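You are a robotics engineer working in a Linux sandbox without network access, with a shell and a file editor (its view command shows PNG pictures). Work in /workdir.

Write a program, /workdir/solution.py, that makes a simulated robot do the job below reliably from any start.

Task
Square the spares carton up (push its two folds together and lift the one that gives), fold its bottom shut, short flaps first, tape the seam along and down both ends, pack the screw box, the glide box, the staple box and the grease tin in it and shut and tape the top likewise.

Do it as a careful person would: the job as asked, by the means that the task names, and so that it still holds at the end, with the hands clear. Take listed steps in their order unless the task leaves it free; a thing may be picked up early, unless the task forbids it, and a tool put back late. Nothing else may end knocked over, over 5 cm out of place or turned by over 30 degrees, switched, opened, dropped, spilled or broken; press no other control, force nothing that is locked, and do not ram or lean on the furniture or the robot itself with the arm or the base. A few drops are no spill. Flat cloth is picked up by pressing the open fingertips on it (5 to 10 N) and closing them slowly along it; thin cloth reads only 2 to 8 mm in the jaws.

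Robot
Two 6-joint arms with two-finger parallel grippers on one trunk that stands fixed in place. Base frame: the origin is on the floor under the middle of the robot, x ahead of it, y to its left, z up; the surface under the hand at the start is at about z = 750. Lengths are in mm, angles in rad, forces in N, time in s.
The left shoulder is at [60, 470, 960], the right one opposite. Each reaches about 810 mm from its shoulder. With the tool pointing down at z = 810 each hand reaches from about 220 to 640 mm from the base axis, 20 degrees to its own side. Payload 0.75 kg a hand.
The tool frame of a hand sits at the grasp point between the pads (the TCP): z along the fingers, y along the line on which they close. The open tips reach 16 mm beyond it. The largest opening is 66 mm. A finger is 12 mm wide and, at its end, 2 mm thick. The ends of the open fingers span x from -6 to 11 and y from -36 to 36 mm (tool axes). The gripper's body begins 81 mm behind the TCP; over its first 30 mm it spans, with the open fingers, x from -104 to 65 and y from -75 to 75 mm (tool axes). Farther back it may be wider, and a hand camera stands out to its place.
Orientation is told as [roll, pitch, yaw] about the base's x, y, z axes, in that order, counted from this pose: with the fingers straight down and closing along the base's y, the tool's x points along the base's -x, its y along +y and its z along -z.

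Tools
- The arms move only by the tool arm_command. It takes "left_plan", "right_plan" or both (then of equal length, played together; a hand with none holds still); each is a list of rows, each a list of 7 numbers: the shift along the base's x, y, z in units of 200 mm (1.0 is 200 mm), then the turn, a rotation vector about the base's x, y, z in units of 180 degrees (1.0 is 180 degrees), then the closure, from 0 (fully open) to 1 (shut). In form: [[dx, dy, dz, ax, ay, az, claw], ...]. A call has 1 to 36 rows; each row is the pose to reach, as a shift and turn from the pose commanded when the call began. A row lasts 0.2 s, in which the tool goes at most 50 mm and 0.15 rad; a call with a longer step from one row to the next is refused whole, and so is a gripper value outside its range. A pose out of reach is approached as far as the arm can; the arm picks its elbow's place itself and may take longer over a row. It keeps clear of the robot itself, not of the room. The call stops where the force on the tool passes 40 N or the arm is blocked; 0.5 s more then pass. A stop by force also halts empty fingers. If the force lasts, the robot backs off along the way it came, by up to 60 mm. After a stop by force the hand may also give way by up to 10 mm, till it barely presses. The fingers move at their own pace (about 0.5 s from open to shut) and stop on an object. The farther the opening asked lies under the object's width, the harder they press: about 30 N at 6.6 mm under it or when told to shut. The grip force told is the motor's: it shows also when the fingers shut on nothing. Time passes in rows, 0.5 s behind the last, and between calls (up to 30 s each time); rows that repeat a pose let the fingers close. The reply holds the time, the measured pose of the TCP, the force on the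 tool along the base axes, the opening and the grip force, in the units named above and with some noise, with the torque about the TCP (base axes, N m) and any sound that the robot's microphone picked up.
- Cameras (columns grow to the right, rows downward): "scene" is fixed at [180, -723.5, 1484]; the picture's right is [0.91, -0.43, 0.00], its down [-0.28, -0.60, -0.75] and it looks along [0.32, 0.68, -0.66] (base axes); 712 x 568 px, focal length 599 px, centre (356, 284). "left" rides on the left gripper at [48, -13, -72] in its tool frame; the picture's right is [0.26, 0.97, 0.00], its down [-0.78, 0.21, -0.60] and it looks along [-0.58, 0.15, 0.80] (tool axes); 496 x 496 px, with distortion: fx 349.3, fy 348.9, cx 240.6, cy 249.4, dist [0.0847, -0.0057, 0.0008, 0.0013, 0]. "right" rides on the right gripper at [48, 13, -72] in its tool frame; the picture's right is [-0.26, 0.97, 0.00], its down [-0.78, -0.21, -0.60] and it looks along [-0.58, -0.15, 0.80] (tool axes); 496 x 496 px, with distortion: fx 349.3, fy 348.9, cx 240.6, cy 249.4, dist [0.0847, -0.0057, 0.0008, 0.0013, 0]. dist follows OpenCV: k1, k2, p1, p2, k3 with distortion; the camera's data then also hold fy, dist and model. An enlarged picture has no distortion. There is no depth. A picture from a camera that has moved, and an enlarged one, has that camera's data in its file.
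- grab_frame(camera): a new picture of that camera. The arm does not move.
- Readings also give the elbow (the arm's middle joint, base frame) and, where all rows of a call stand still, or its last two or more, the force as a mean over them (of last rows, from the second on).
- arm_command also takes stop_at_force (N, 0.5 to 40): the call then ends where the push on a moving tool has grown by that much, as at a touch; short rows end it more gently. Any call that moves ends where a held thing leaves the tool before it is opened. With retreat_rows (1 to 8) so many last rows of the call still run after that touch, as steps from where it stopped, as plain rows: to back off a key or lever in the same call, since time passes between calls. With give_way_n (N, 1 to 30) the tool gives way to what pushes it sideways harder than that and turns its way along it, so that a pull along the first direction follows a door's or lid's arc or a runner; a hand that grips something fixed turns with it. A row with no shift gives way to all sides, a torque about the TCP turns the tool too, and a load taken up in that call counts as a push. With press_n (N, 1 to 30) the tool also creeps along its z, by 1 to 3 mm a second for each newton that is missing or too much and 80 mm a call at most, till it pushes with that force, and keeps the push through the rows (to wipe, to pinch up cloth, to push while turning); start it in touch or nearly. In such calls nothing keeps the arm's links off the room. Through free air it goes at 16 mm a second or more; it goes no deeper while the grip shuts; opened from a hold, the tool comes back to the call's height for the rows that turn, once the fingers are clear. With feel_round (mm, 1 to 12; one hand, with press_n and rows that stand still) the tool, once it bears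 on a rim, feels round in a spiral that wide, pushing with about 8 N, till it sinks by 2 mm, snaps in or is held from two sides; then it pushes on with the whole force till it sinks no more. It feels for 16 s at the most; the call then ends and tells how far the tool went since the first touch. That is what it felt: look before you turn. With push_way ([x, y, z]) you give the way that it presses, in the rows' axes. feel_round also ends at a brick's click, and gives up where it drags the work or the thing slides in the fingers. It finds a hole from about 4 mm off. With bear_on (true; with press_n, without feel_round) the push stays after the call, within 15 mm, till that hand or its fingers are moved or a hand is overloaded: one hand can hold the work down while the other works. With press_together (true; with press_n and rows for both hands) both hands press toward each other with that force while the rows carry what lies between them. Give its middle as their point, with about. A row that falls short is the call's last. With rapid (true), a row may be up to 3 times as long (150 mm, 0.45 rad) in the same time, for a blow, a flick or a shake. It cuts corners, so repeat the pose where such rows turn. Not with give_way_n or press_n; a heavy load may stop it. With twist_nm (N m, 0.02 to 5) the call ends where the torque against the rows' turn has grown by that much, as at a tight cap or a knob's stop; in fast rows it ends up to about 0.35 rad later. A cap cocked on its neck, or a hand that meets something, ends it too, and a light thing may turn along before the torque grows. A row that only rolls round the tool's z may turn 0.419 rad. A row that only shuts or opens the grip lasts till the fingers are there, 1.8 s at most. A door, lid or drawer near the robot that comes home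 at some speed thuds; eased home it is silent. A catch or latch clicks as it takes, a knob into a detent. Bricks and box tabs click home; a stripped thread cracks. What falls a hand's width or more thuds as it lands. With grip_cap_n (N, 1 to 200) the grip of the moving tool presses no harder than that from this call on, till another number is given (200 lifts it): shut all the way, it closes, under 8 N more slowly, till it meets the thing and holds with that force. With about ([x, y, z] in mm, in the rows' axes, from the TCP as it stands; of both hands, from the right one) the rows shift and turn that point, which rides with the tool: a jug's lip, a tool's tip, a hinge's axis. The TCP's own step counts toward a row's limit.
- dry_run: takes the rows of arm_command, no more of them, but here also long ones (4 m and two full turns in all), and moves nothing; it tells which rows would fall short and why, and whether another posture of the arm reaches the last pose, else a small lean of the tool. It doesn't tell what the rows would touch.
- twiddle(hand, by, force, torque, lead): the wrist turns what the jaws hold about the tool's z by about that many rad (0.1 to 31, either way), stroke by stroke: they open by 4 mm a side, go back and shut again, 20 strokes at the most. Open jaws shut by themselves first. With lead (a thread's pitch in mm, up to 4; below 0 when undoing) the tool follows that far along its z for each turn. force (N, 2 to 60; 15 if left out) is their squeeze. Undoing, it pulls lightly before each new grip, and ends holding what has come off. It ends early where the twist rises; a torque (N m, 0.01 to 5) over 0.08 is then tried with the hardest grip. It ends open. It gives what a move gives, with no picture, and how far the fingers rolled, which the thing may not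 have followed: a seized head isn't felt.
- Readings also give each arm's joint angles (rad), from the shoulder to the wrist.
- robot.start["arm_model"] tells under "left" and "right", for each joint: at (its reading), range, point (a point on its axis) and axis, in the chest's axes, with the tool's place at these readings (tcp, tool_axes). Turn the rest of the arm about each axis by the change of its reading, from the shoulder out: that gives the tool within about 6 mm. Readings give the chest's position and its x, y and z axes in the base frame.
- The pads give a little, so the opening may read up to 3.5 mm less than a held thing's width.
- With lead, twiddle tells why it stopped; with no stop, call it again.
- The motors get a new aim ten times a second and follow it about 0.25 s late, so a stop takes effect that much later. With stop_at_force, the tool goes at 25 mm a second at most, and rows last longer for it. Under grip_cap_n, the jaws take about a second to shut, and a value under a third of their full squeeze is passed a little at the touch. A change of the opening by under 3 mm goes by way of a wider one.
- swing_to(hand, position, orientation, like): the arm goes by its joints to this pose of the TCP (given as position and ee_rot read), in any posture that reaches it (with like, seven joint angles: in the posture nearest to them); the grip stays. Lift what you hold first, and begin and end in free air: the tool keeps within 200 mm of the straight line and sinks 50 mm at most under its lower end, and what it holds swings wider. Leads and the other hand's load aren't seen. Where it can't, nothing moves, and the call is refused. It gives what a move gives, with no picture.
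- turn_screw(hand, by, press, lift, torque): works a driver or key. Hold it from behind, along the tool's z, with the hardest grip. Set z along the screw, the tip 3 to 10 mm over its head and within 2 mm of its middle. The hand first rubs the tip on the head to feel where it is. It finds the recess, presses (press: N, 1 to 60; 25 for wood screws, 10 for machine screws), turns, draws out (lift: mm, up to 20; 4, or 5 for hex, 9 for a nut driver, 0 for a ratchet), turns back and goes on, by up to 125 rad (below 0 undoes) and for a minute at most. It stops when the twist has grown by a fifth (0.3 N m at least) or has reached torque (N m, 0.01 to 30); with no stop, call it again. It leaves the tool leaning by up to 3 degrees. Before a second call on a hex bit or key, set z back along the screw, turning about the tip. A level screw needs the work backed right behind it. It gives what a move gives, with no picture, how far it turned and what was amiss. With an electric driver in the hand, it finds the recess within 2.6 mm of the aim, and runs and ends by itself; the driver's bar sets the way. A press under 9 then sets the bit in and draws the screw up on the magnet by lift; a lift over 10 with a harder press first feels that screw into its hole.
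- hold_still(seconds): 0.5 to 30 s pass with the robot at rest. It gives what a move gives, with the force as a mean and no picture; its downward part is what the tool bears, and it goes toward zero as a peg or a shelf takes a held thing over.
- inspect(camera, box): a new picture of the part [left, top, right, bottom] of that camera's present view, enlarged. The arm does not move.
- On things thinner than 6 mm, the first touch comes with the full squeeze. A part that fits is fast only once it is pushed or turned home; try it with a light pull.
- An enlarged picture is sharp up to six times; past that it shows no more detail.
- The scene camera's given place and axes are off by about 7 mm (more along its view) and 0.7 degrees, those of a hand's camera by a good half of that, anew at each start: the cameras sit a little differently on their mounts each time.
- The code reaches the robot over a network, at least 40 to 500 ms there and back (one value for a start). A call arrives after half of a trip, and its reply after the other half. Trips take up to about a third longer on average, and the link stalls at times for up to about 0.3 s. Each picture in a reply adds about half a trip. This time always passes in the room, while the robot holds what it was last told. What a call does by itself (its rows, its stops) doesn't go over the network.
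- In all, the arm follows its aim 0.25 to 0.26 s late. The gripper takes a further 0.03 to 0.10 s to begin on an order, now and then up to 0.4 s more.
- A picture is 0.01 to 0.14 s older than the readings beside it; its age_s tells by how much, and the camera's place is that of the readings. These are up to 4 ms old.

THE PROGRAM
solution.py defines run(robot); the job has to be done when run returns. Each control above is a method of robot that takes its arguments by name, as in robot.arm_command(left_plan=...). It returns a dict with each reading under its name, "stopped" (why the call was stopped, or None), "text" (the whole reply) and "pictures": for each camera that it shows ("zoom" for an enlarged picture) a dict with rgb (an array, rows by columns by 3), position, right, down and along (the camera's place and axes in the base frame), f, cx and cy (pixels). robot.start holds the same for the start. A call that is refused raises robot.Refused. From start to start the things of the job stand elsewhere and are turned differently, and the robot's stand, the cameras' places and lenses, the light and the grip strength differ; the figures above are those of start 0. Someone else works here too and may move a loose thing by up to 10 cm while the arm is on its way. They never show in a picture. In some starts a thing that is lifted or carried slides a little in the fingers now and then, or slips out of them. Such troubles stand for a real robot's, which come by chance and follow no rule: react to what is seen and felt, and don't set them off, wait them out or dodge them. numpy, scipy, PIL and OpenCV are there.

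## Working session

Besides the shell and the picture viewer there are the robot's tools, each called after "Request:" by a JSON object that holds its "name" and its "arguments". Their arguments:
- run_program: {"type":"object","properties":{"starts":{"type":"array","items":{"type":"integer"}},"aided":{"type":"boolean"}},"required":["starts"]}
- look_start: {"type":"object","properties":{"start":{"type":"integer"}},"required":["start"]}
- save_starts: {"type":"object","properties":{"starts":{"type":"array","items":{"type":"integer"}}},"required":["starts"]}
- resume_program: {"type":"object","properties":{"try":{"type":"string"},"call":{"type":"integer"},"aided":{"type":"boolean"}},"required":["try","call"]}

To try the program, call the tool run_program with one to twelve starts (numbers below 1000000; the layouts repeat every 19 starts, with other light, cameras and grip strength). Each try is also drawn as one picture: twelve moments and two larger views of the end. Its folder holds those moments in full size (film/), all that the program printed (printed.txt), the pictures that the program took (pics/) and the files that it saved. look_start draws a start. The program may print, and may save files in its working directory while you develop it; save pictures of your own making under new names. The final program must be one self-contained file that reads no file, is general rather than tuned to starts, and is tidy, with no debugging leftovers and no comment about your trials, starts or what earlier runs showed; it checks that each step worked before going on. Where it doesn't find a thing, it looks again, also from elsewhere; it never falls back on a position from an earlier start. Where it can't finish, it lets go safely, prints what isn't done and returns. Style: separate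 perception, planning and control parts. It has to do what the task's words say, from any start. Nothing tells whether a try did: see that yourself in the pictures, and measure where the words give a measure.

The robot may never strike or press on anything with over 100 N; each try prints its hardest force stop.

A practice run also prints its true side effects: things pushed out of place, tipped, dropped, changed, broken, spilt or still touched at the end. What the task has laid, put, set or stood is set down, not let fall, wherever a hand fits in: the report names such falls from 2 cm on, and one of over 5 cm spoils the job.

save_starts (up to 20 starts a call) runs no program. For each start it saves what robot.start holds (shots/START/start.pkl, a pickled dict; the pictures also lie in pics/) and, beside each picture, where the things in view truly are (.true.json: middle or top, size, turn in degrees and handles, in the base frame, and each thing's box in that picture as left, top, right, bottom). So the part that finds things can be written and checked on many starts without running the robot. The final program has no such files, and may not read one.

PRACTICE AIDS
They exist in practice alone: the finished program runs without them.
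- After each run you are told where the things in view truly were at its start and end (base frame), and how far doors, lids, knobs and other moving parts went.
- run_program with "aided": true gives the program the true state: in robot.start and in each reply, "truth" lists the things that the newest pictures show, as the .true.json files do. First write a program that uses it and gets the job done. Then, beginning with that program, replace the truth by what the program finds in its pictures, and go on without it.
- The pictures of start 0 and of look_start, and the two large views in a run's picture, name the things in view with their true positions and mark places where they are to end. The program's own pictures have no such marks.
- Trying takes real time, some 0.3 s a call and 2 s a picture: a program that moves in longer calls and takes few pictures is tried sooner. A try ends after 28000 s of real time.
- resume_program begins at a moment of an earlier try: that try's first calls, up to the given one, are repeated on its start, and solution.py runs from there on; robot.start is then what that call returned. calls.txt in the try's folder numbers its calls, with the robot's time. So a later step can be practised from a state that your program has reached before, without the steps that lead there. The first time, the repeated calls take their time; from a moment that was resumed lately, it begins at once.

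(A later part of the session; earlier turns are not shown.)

View /workdir/view/s0.png

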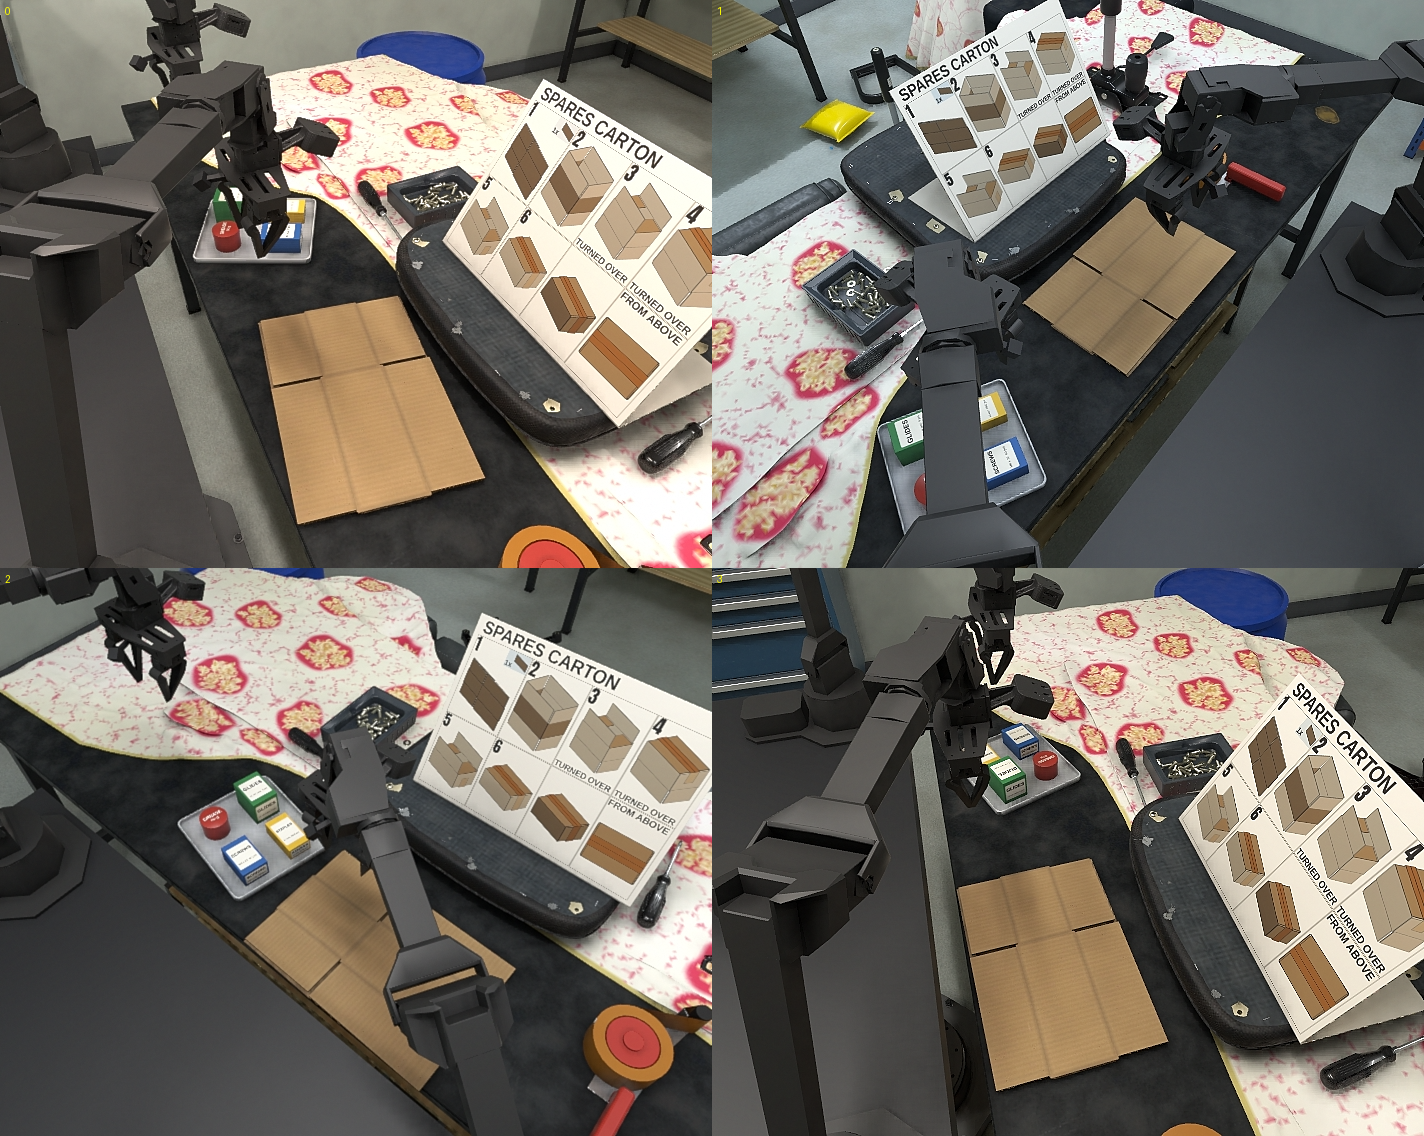

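View /workdir/view/s4.png

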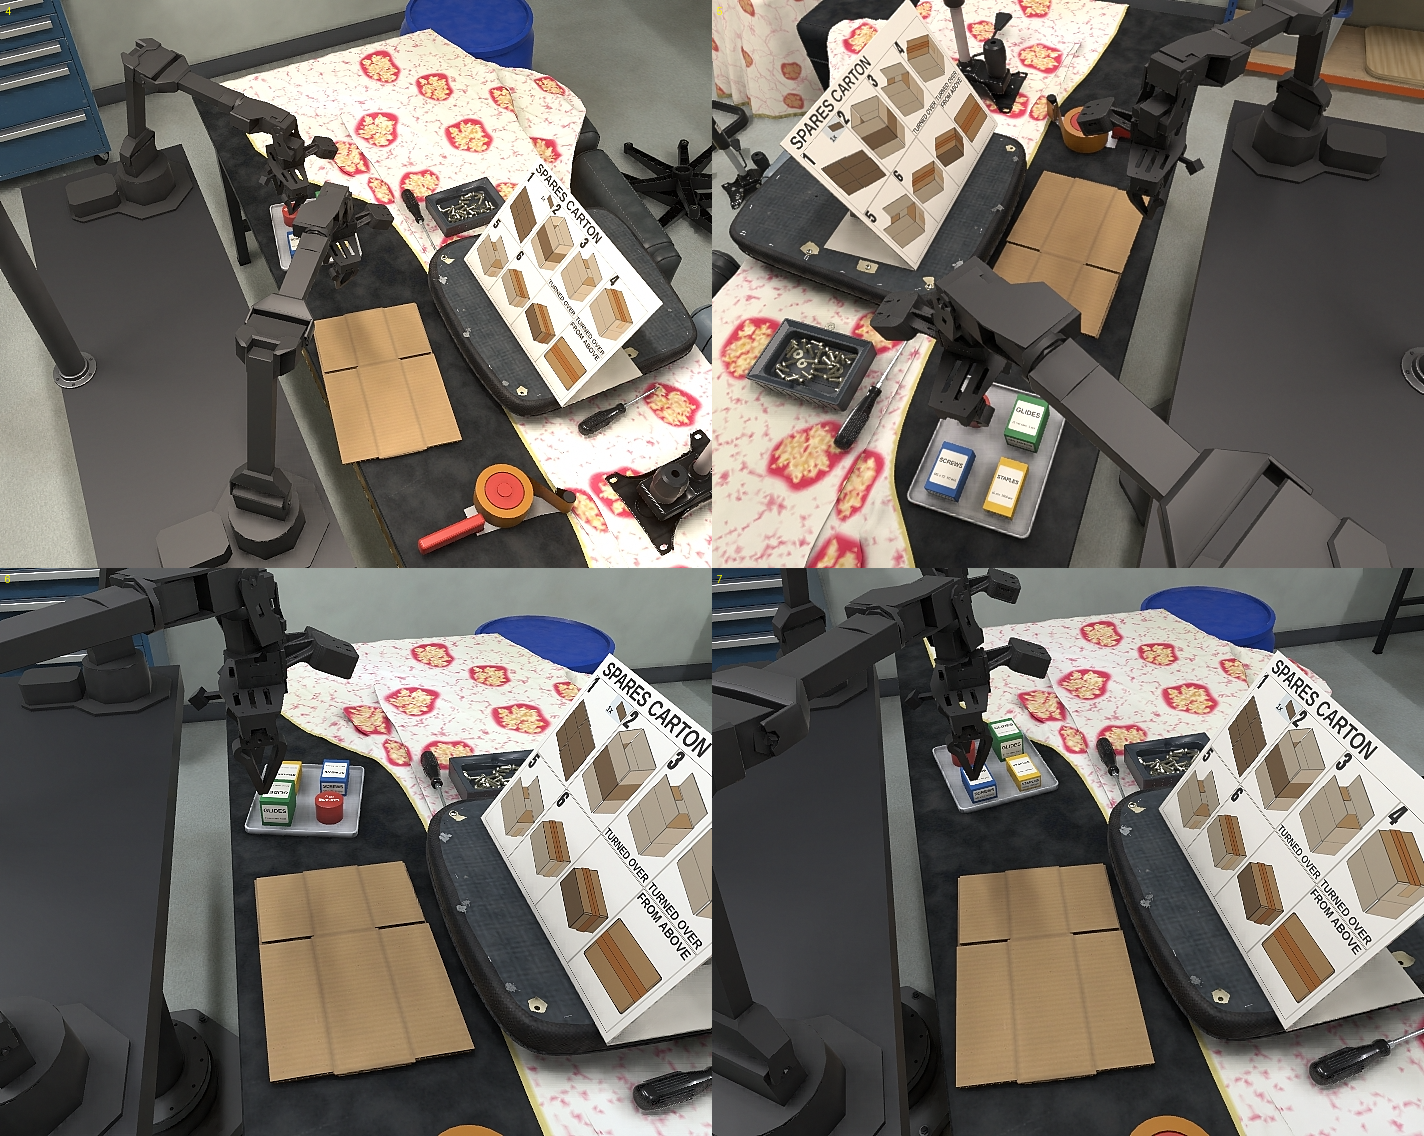

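View /workdir/view/s8.png

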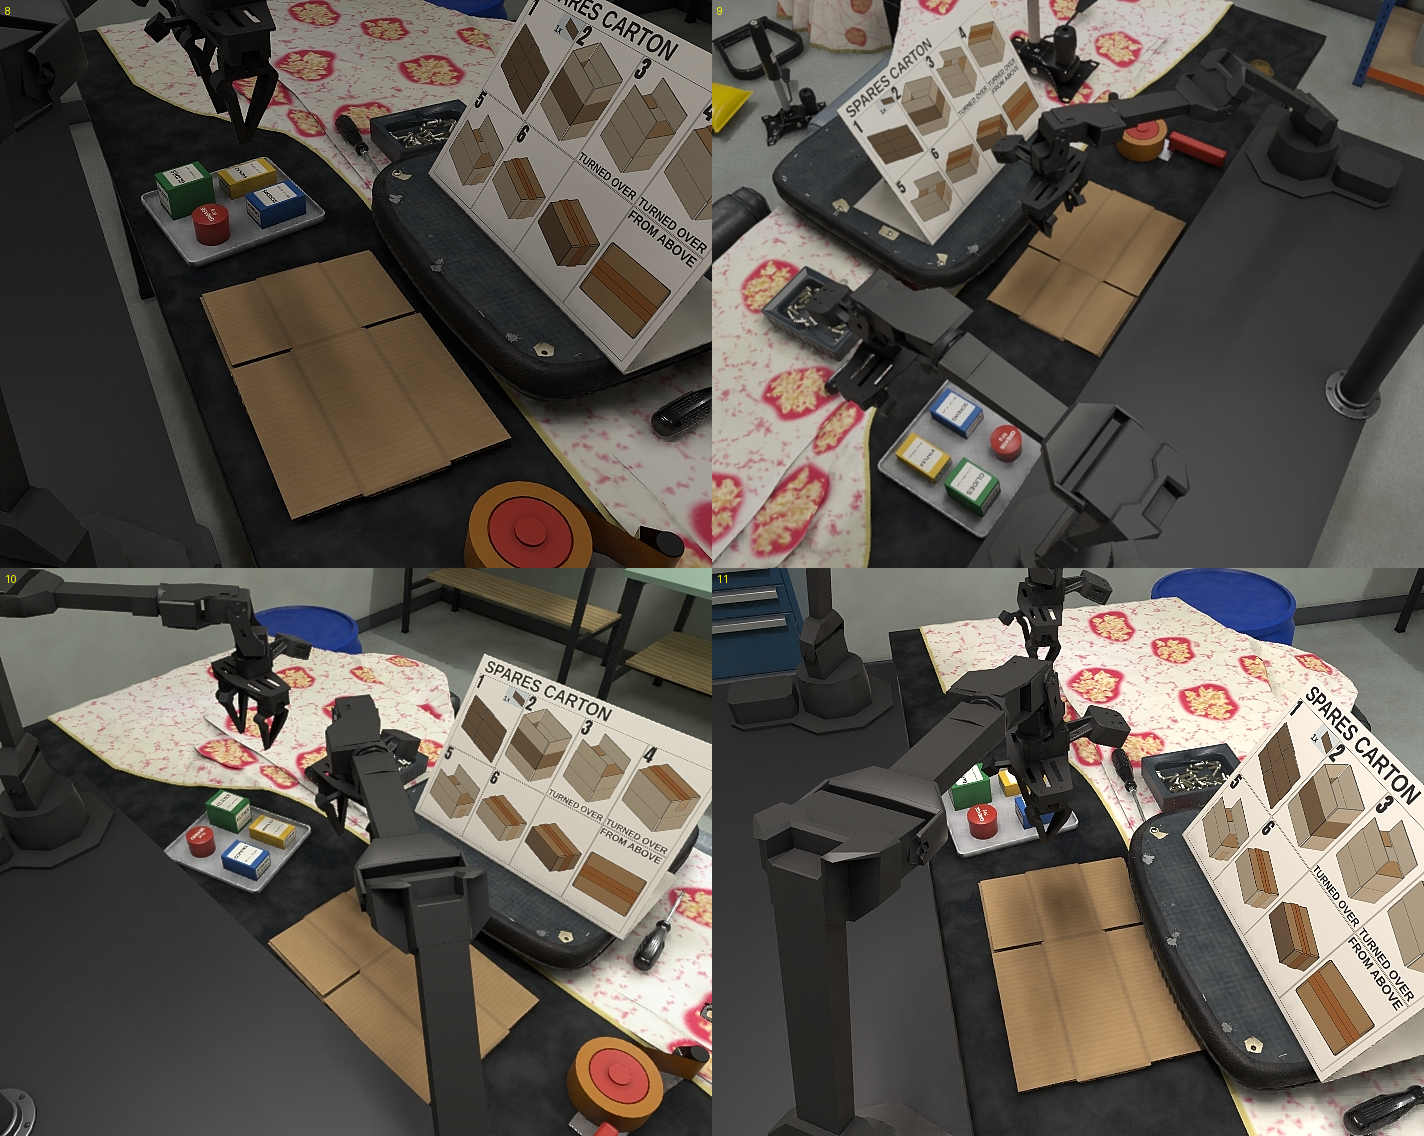

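View /workdir/view/s12.png

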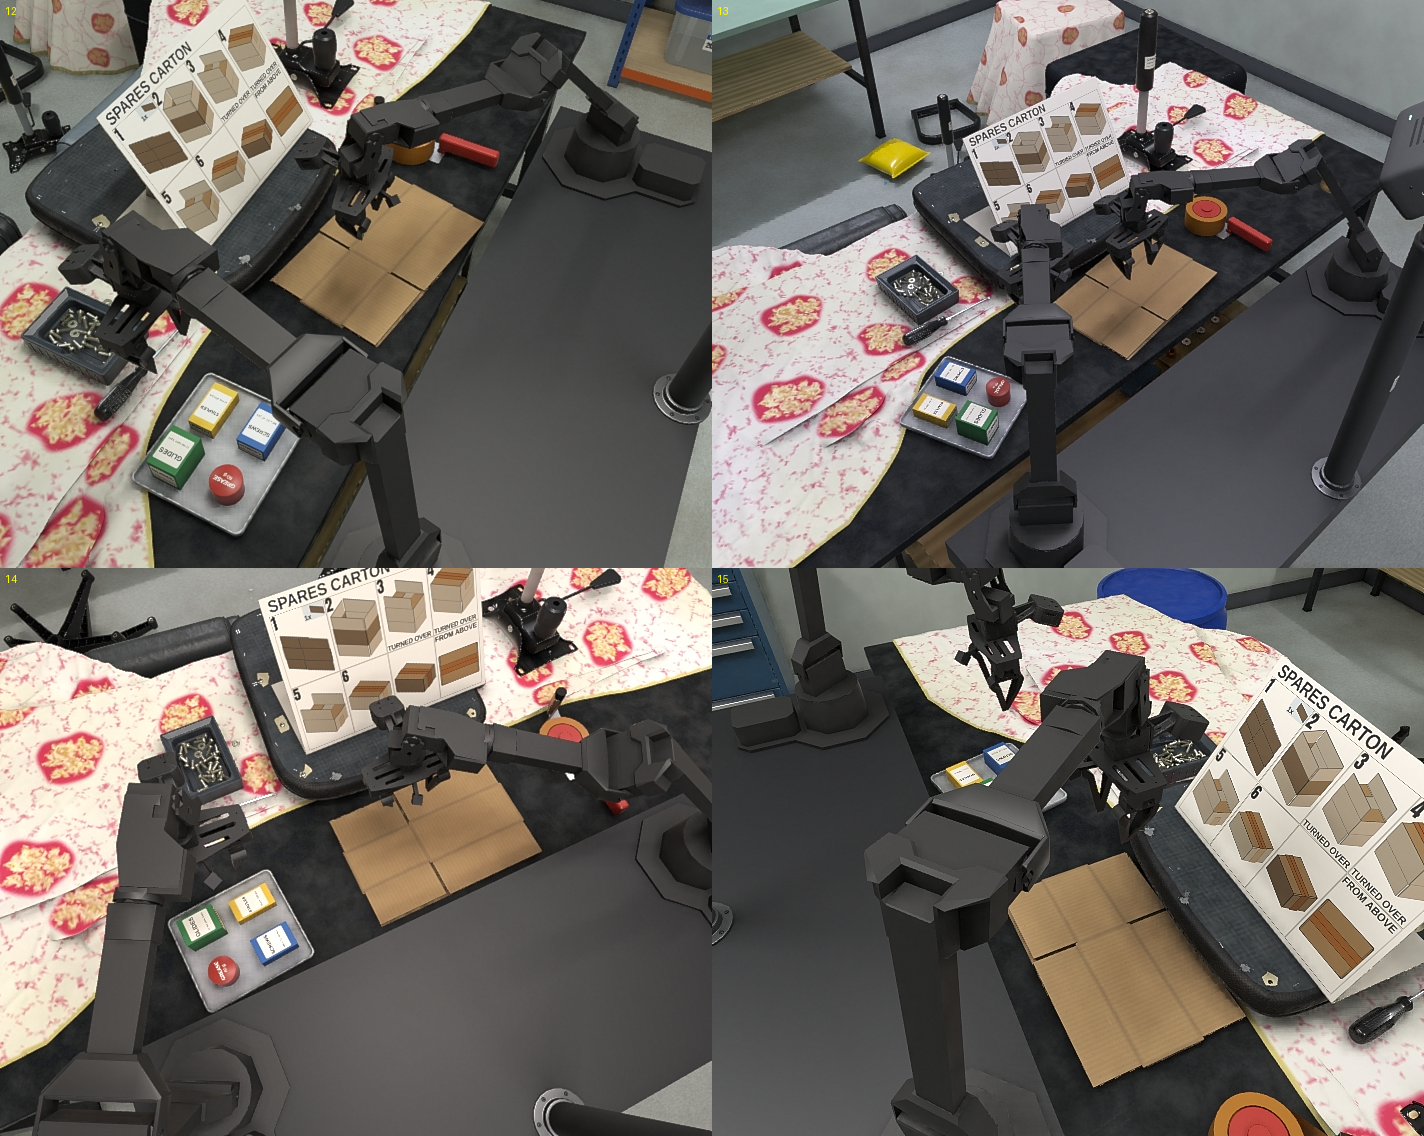

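View /workdir/view/s16.png

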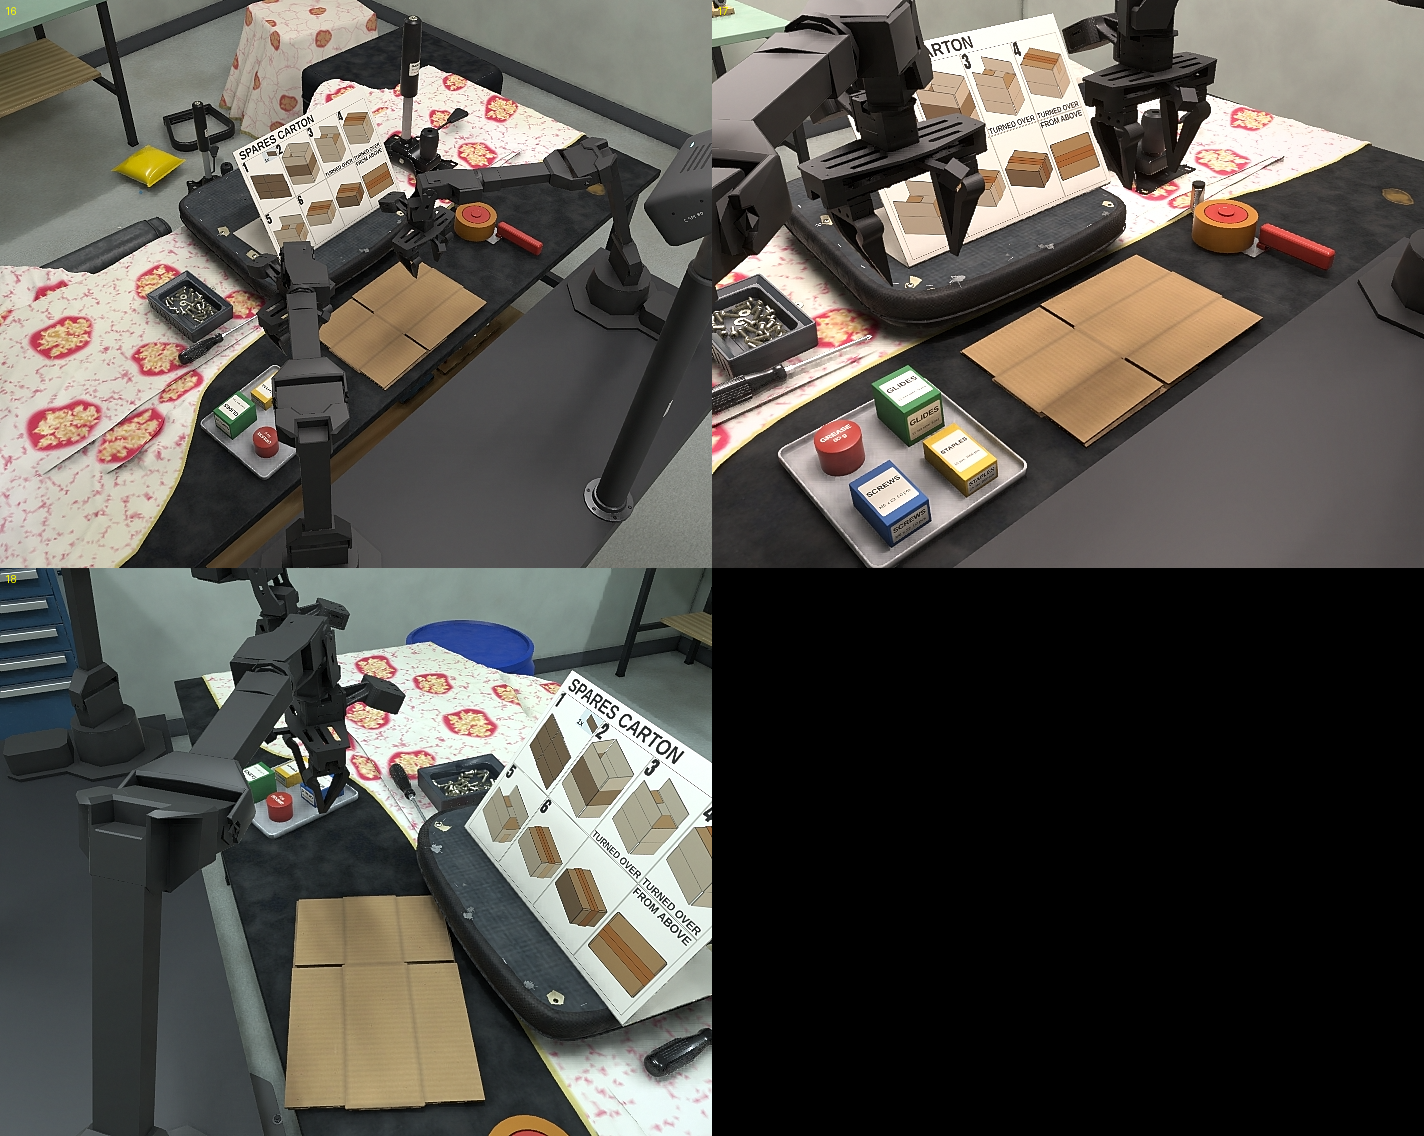

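```bash
cd /workdir; cat > solution.py <<'E'
import numpy as np
def run(robot):
    print([k for k in dir(robot) if not k.startswith('_')])
    print(robot.start.get('truth'))
    for box in ([460,150,680,420],[490,160,600,290],[560,240,680,360],[470,230,600,400],[400,440,600,568],[460,450,590,550]):
        r=robot.inspect(camera='scene',box=box)
        print(r['pictures']['zoom']['rgb'].shape, r['text'][:300])
    s=robot.start
    p=np.array(s['right_position'])
    r=robot.swing_to(hand='right',position=[330,-620,950],orientation=[0,0,0])
    print(r['text'])
    r=robot.grab_frame(camera='right')
    print(r.get('truth'))
    r=robot.grab_frame(camera='scene')
    print(r.get('truth'))
E
```

```text
(no output)
```

Request:
{"name": "run_program", "arguments": {"starts": [4], "aided": true}}

```text
start 4: the program ran to its end; ended at 7 s after 9 calls; force stops 0; side effects: none; picture: runs/002_start4/film.png
truly, at the start (base frame, mm): spares carton middle [407.0, -150.0, 752.0], turned -100.0 degrees; screw box middle [355.0, 193.0, 771.0], turned -11.0 degrees; spares carton inside top [365.0, -143.0, 828.0], turned -100.0 degrees; glide box middle [465.0, 278.0, 781.0], turned -11.0 degrees; staple box middle [446.0, 178.0, 768.0], turned -11.0 degrees; grease tin middle [375.0, 296.0, 774.0], turned -11.0 degrees; picking tray middle [410.0, 236.0, 757.0], turned -11.0 degrees; spares carton left bottom flap middle [332.0, -101.0, 758.0], turned to 0.0 degrees (shut 90.0, open 0.0); spares carton front bottom flap middle [322.0, -135.0, 752.0], turned to 0.0 degrees (shut 90.0, open 0.0); spares carton left wall middle [413.0, -116.0, 758.0], turned to 2.0 degrees (shut 90.0, open 0.0); spares carton left top flap middle [494.0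, -131.0, 758.0], turned to 0.0 degrees (shut 90.0, open 0.0); spares carton back bottom flap middle [295.0, -282.0, 761.0], turned to 0.0 degrees (shut 90.0, open 0.0); spares carton front top flap middle [492.0, -166.0, 752.0], turned to 0.0 degrees (shut 90.0, open 0.0); spares carton back wall middle [379.0, -298.0, 761.0], turned to 178.0 degrees (shut 90.0, open 0.0); spares carton right bottom flap middle [292.0, -317.0, 754.0], turned to -0.0 degrees (shut 90.0, open 0.0); spares carton right wall middle [373.0, -332.0, 754.0], turned to 2.0 degrees (shut 90.0, open 0.0)
truly, at the end (base frame, mm): spares carton middle [407.0, -150.0, 752.0], turned -100.0 degrees; screw box middle [355.0, 193.0, 771.0], turned -11.0 degrees; spares carton inside top [365.0, -143.0, 828.0], turned -100.0 degrees; glide box middle [465.0, 278.0, 781.0], turned -11.0 degrees; staple box middle [446.0, 178.0, 768.0], turned -11.0 degrees; grease tin middle [375.0, 296.0, 774.0], turned -11.0 degrees; red tape gun middle [457.0, -580.0, 779.0], turned 1.0 degrees; picking tray middle [410.0, 236.0, 757.0], turned -11.0 degrees; spares carton left bottom flap middle [332.0, -101.0, 758.0], turned to 0.0 degrees (shut 90.0, open 0.0); spares carton left wall middle [413.0, -116.0, 758.0], turned to 2.0 degrees (shut 90.0, open 0.0); spares carton front bottom flap middle [322.0, -135.0, 752.0], turned to 0.0 degrees (shut 90.0, open 0.0); spares carton back wall middle [379.0, -298.0, 761.0], turned to 178.0 degrees (shut 90.0, open 0.0); spares carton back top flap middle [464.0, -313.0, 761.0], turned to 0.0 degrees (shut 90.0, open 0.0); spares carton back bottom flap middle [295.0, -282.0, 761.0], turned to 0.0 degrees (shut 90.0, open 0.0); spares carton left top flap middle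 [494.0, -131.0, 758.0], turned to 0.0 degrees (shut 90.0, open 0.0); cross-head screwdriver middle [666.0, 150.0, 764.0], turned -95.0 degrees
truly, parts that move: spares carton left bottom flap turns from 90 (shut) to 0 (open) degrees: 0 at the start, 0 to 0 on the way, 0 at the end; spares carton front bottom flap turns from 90 (shut) to 0 (open) degrees: 0 at the start, 0 to 0 on the way, 0 at the end; spares carton left wall turns from 90 (shut) to 0 (open) degrees: 2 at the start, 2 to 2 on the way, 2 at the end; spares carton left top flap turns from 90 (shut) to 0 (open) degrees: 0 at the start, 0 to 0 on the way, 0 at the end; spares carton back bottom flap turns from 90 (shut) to 0 (open) degrees: 0 at the start, 0 to 0 on the way, 0 at the end; spares carton front top flap turns from 90 (shut) to 0 (open) degrees: 0 at the start, 0 to 0 on the way, 0 at the end; spares carton back wall turns from 90 (shut) to 0 (open) degrees: 178 at the start, 178 to 178 on the way, 178 at the end; spares carton right bottom flap turns from 90 (shut) to 0 (open) degrees: -0 at the start, -0 to -0 on the way, -0 at the end
: [208.0, 138.0], 'yaw': -100.0}, {'name': 'glide box', 'centre': [465.0, 278.0, 781.0], 'size': [52.0, 70.0, 55.0], 'yaw': -11.0, 'tilt': 0, 'foot_top_z': [754.0, 809.0]}, {'name': 'staple box', 'centre': [446.0, 178.0, 768.0], 'size': [45.0, 80.0, 28.0], 'yaw': -11.0, 'tilt': 0, 'foot_top_z': [754.0, 782.0]}, {'name': 'grease tin', 'centre': [375.0, 296.0, 774.0], 'size': [52.0, 52.0, 40.0], 'yaw': -11.0, 'tilt': 0, 'foot_top_z': [754.0, 794.0]}, {'name': 'red tape gun', 'centre': [457.0, -580.0, 779.0], 'size': [307.0, 125.0, 58.0], 'yaw': 1.0, 'tilt': 0, 'foot_top_z': [750.0, 808.0], 'handles': [[364.0, -598.0, 779.0]]}, {'name': 'picking tray', 'centre':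 [410.0, 236.0, 757.0], 'size': [200.0, 220.0, 14.0], 'yaw': -11.0, 'tilt': 0, 'foot_top_z': [750.0, 764.0]}, {'name': 'spares carton left bottom flap', 'centre': [332.0, -101.0, 758.0], 'handles': [[298.0, -119.0, 759.0]], 'moves': 'turns', 'axis': [-0.18, -0.98, 0.03], 'pivot': [370.0, -108.0, 758.0], 'now': 0.0, 'shut_open': [90.0, 0.0]}, {'name': 'spares carton left wall', 'centre': [413.0, -116.0, 758.0], 'moves': 'turns', 'axis': [-0.98, 0.18, 0.0], 'pivot': [399.0, -190.0, 759.0], 'now': 2.0, 'shut_open': [90.0, 0.0]}, {'name': 'spares carton front bottom flap', 'centre': [322.0, -135.0, 752.0], 'handles': [[299.0, -94.0, 752.0]], 'moves': 'turns', 'axis': [0.18, 0.98, 0.0], 'pivot': [359.0, -142.0, 752.0], 'now': 0.0, 'shut_open': [90.0, 0.0]}, {'name': 'spares carton back wall', 'centre': [379.0, -298.0, 761.0], 'moves': 'turns', 'axis': [-0.98, 0.18, 0.0], 'pivot': [359.0, -406.0, 759.0], 'now': 178.0, 'shut_open': [90.0, 0.0]}, {'name': 'spares carton back top flap', 'centre': [464.0, -313.0, 761.0], 'handles': [[494.0, -319.0, 761.0]], 'moves': 'turns', 'axis': [0.18, 0.98, 0.0], 'pivot': [427.0, -306.0, 761.0], 'now': 0.0, 'shut_open': [90.0, 0.0]}, {'name': 'spares carton back bottom flap', 'centre': [295.0, -282.0, 761.0], 'handles': [[259.0, -312.0, 761.0]], 'moves': 'turns', 'axis': [-0.18, -0.98, 0.0], 'pivot': [332.0, -289.0, 761.0], 'now': 0.0, 'shut_open': [90.0, 0.0]}, {'name': 'spares carton left top flap', 'centre': [494.0, -131.0, 758.0], 'handles': [[523.0, -136.0, 758.0]], 'moves': 'turns', 'axis': [0.18, 0.98, -0.03], 'pivot': [457.0, -124.0, 758.0], 'now': 0.0, 'shut_open': [90.0, 0.0]}, {'name': 'cross-head screwdriver', 'centre': [666.0, 150.0, 764.0], 'size': [237.0, 33.0, 28.0], 'yaw': -95.0, 'tilt': 0, 'foot_top_z': [750.0, 778.0], 'handles':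 [[672.0, 223.0, 764.0]]}]
```

```bash
cd /workdir; ls -R runs/002_start4; cat runs/002_start4/calls.txt; head -c 2500 runs/002_start4/printed.txt
```

```text
runs/002_start4:
calls.txt
film
film.png
pics
printed.txt
solution.py

runs/002_start4/film:
00_0s.png
01_0s.png
02_6s.png
03_6s.png
04_6s.png
05_6s.png
06_6s.png
07_6s.png
08_6s.png
09_6s.png
10_7s.png
11_7s.png

runs/002_start4/pics:
000_left.json
000_left.png
000_right.json
000_right.png
000_scene.json
000_scene.png
001_zoom.json
001_zoom.png
002_zoom.json
002_zoom.png
003_zoom.json
003_zoom.png
004_zoom.json
004_zoom.png
005_zoom.json
005_zoom.png
006_zoom.json
006_zoom.png
009_right.json
009_right.png
010_scene.json
010_scene.png
1 0.2 s inspect
2 0.7 s inspect
3 1.2 s inspect
4 1.8 s inspect
5 2.3 s inspect
6 2.8 s inspect
7 5.6 s swing_to
8 5.9 s grab_frame
9 6.4 s grab_frame
['Refused', 'start']
[{'name': 'spares carton', 'centre': [407.0, -150.0, 752.0], 'size': [220.0, 96.0, 4.0], 'yaw': -100.0, 'tilt': 0, 'foot_top_z': [750.0, 754.0]}, {'name': 'screw box', 'centre': [355.0, 193.0, 771.0], 'size': [50.0, 75.0, 35.0], 'yaw': -11.0, 'tilt': 0, 'foot_top_z': [754.0, 789.0]}, {'name': 'spares carton inside', 'top': [365.0, -143.0, 828.0], 'size': [208.0, 138.0], 'yaw': -100.0}, {'name': 'glide box', 'centre': [465.0, 278.0, 781.0], 'size': [52.0, 70.0, 55.0], 'yaw': -11.0, 'tilt': 0, 'foot_top_z': [754.0, 809.0]}, {'name': 'staple box', 'centre': [446.0, 178.0, 768.0], 'size': [45.0, 80.0, 28.0], 'yaw': -11.0, 'tilt': 0, 'foot_top_z': [754.0, 782.0]}, {'name': 'grease tin', 'centre': [375.0, 296.0, 774.0], 'size': [52.0, 52.0, 40.0], 'yaw': -11.0, 'tilt': 0, 'foot_top_z': [754.0, 794.0]}, {'name': 'picking tray', 'centre': [410.0, 236.0, 757.0], 'size': [200.0, 220.0, 14.0], 'yaw': -11.0, 'tilt': 0, 'foot_top_z':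 [750.0, 764.0]}, {'name': 'spares carton left bottom flap', 'centre': [332.0, -101.0, 758.0], 'handles': [[298.0, -119.0, 759.0]], 'moves': 'turns', 'axis': [-0.18, -0.98, 0.03], 'pivot': [370.0, -108.0, 758.0], 'now': 0.0, 'shut_open': [90.0, 0.0]}, {'name': 'spares carton front bottom flap', 'centre': [322.0, -135.0, 752.0], 'handles': [[299.0, -94.0, 752.0]], 'moves': 'turns', 'axis': [0.18, 0.98, 0.0], 'pivot': [359.0, -142.0, 752.0], 'now': 0.0, 'shut_open': [90.0, 0.0]}, {'name': 'spares carton left wall', 'centre': [413.0, -116.0, 758.0], 'moves': 'turns', 'axis': [-0.98, 0.18, 0.0], 'pivot': [399.0, -190.0, 759.0], 'now': 2.0, 'shut_open': [90.0, 0.0]}, {'name': 'spares carton left top flap', 'centre': [494.0, -131.0, 758.0], 'handles': [[523.0, -136.0, 758.0]], 'moves': 'turns', 'axis': [0.18, 0.98, -0.03], 'pivot': [457.0, -124.0, 758.0], 'now': 0.0, 'shut_open': [90.0, 0.0]}, {'name': 'spares carton back bottom flap', 'centre': [295.0, -282.0, 761.0], 'handles': [[259.0, -312.0, 761.0]], 'moves': 'turns', 'axis': [-0.18, -0.98, 0.0], 'pivot': [332.0, -289.0, 761.0], 'now': 0.0, 'shut_open': [90.0, 0.0]}, {'name': 'spares carton front top flap', 'centre': [492.0, -166.0, 752.0], 'handles': [[521.0, -171.0, 752.0]], 'moves': 'turns', 'axis': [-0.18, -0.98, 0.0], 'pivot': [454.0, -159.0, 752.0], 'now': 0.0, 'shut_open': [90.0, 0.0]}, {'name': 'spares carton back wall', 'centre': [379.0, -298.0, 761.0], 'moves': 'turns', 'axis': [-0.98, 0.18, 0.0], 'pivot': [359.0, -406.0, 759.0], 'now': 178.0, 'shut_open': [90.
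```

View /workdir/runs/002_start4/film.png

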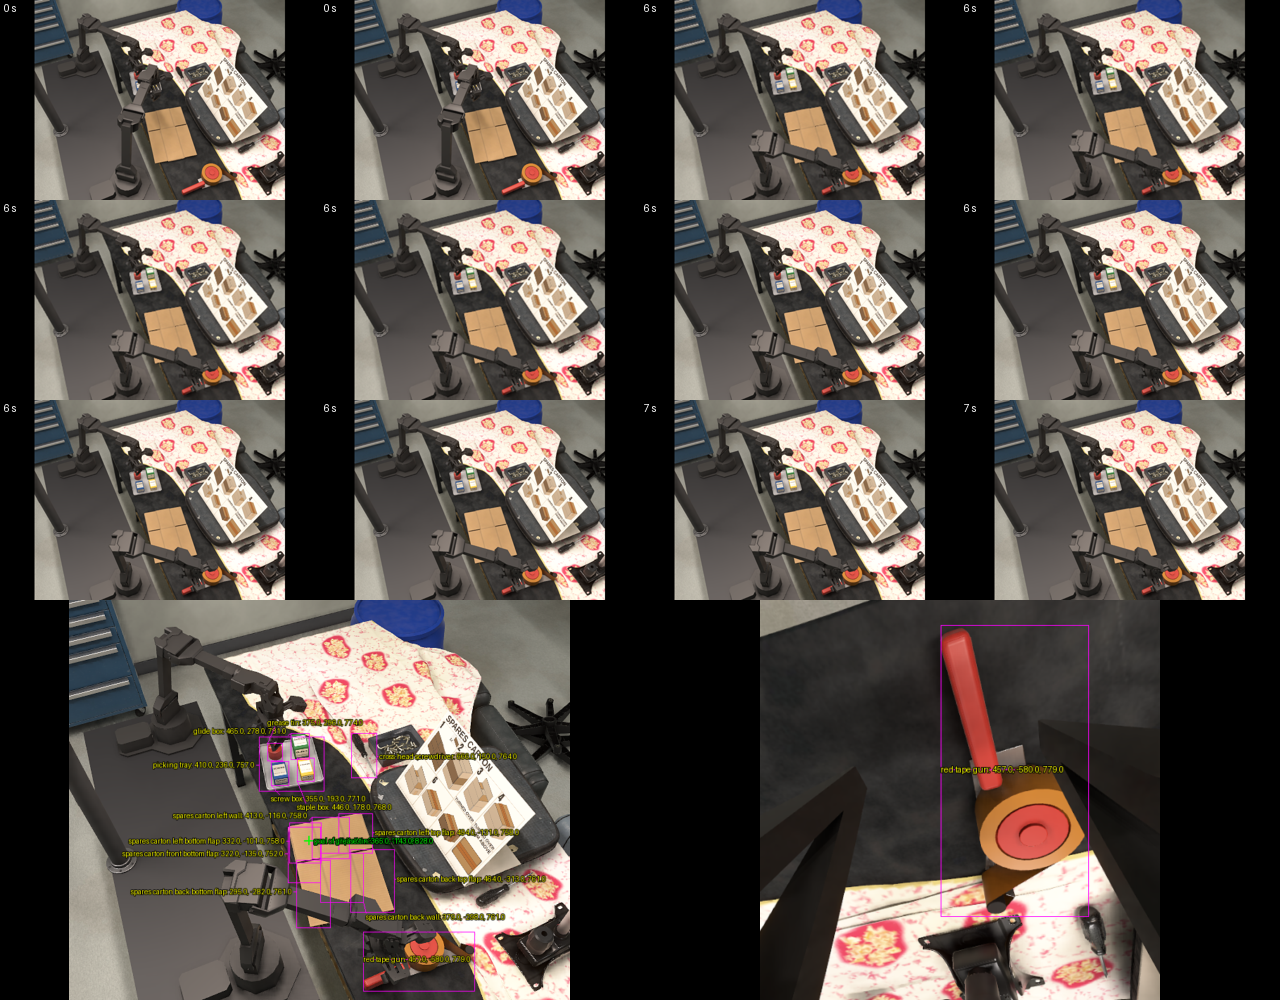

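```bash
cd /workdir; cat > sheet.py <<'E'
import sys
from PIL import Image, ImageDraw
def sheet(files,out,cols=3,h=500):
    ims=[Image.open(f).convert('RGB') for f in files]
    ims=[i.resize((int(i.width*h/i.height),h),Image.LANCZOS) for i in ims]
    rows=[ims[i:i+cols] for i in range(0,len(ims),cols)]
    W=max(sum(i.width for i in r) for r in rows)
    S=Image.new('RGB',(W,h*len(rows)))
    k=0
    for j,r in enumerate(rows):
        x=0
        for i in r:
            S.paste(i,(x,j*h)); ImageDraw.Draw(S).text((x+3,j*h+3),files[k].split('/')[-1],fill=(0,255,0)); x+=i.width;k+=1
    S.save(out)
if __name__=='__main__':
    sheet(sys.argv[3:],'/workdir/view/a.png',int(sys.argv[1]),int(sys.argv[2]))
E
python3 sheet.py 3 600 runs/002_start4/pics/00[1-6]_zoom.png; python3 -c "
from PIL import Image; print(Image.open('/workdir/runs/002_start4/pics/001_zoom.png').size)"
```

```text
(712, 568)
```

View /workdir/view/a.png

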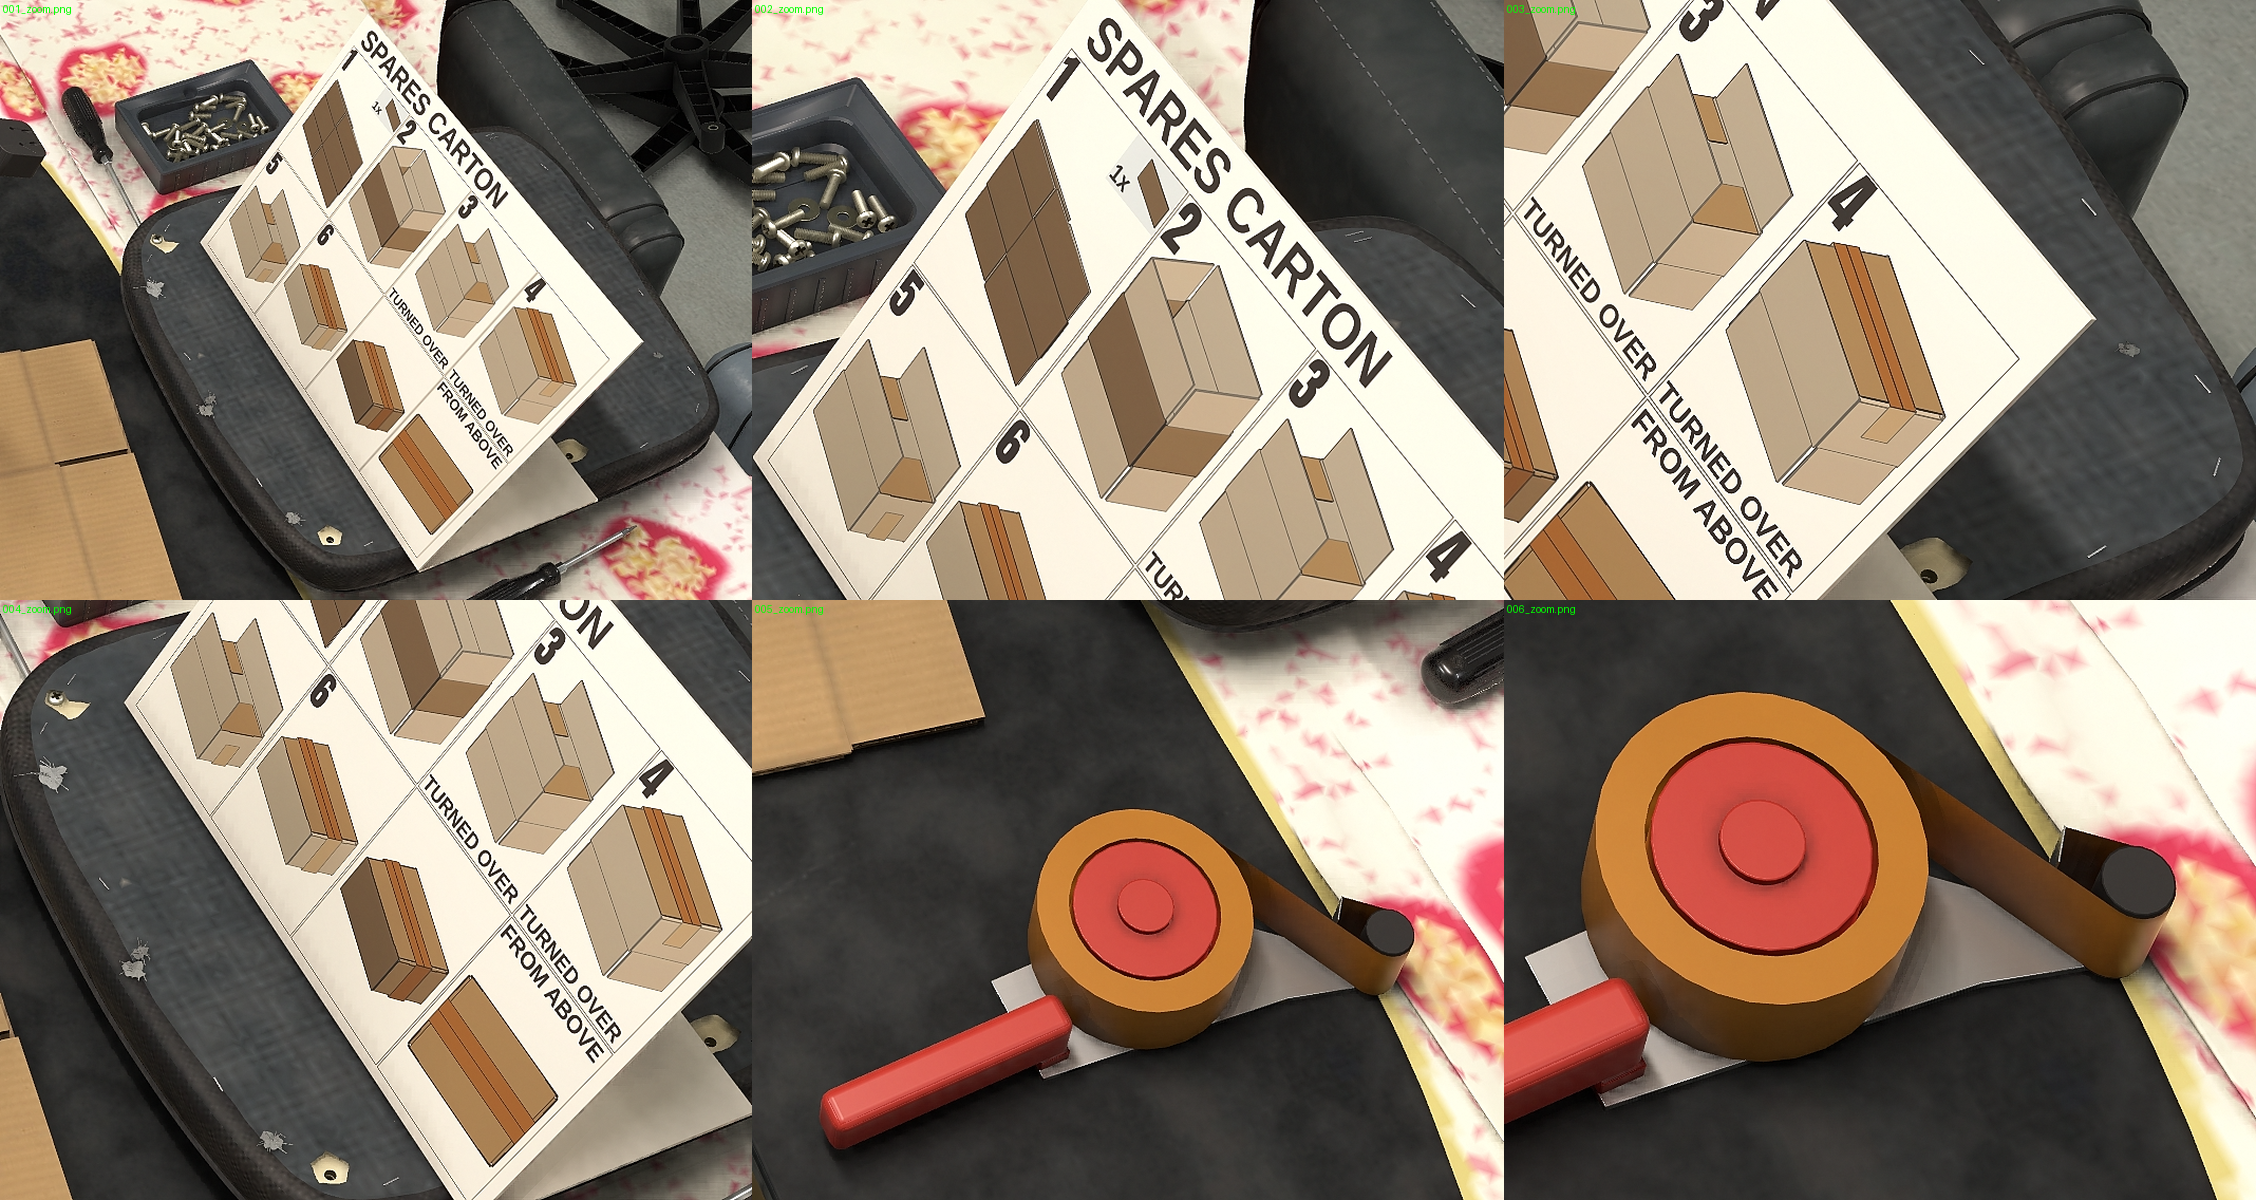

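```bash
cd /workdir; cat > solution.py <<'E'
import numpy as np, time
from scipy.spatial.transform import Rotation as Rot
def show(r):
    print('>>',r['text'].replace('\n',' | ')[:900], list(r.get('pictures',{}).keys()))
def run(robot):
    t=time.time()
    r=robot.swing_to(hand='right',position=[480,-600,930],orientation=[0,0.6,0]); show(r); print(time.time()-t)
    r=robot.grab_frame(camera='right'); print(time.time()-t)
    r=robot.arm_command(right_plan=[[0.2,0.1,0,0,0,0,0],[0.4,0.2,0,0,0,0,0],[0.4,0.2,0,0,0,0,0]]); show(r); print(time.time()-t, list(r.keys()))
    r=robot.inspect(camera='right',box=[120,60,380,320])
    r=robot.dry_run(right_plan=[[2,0.1,0,0,0,0,0]]); show(r)
    r=robot.swing_to(hand='right',position=[330,-450,850],orientation=[0,0,-0.7]); show(r); print(time.time()-t)
    r=robot.grab_frame(camera='right')
    r=robot.arm_command(right_plan=[[0,0,-0.05*i,0,0,0,1] for i in range(1,13)],stop_at_force=5); show(r); print(time.time()-t)
    r=robot.hold_still(seconds=1); show(r)
    r=robot.arm_command(right_plan=[[0,0,0,0,0,0,1]]*3); show(r)
    r=robot.arm_command(right_plan=[[0,0,0.25,0,0,0,1]]*3); show(r)
    r=robot.arm_command(right_plan=[[0,0,-0.05*i,0,0,0,1] for i in range(1,9)]); show(r); print(time.time()-t)
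    r=robot.arm_command(right_plan=[[0,0,0.25,0,0,0,1]]*3); show(r)
    r=robot.hold_still(seconds=20); show(r); print(time.time()-t)
E
```

```text
(no output)
```

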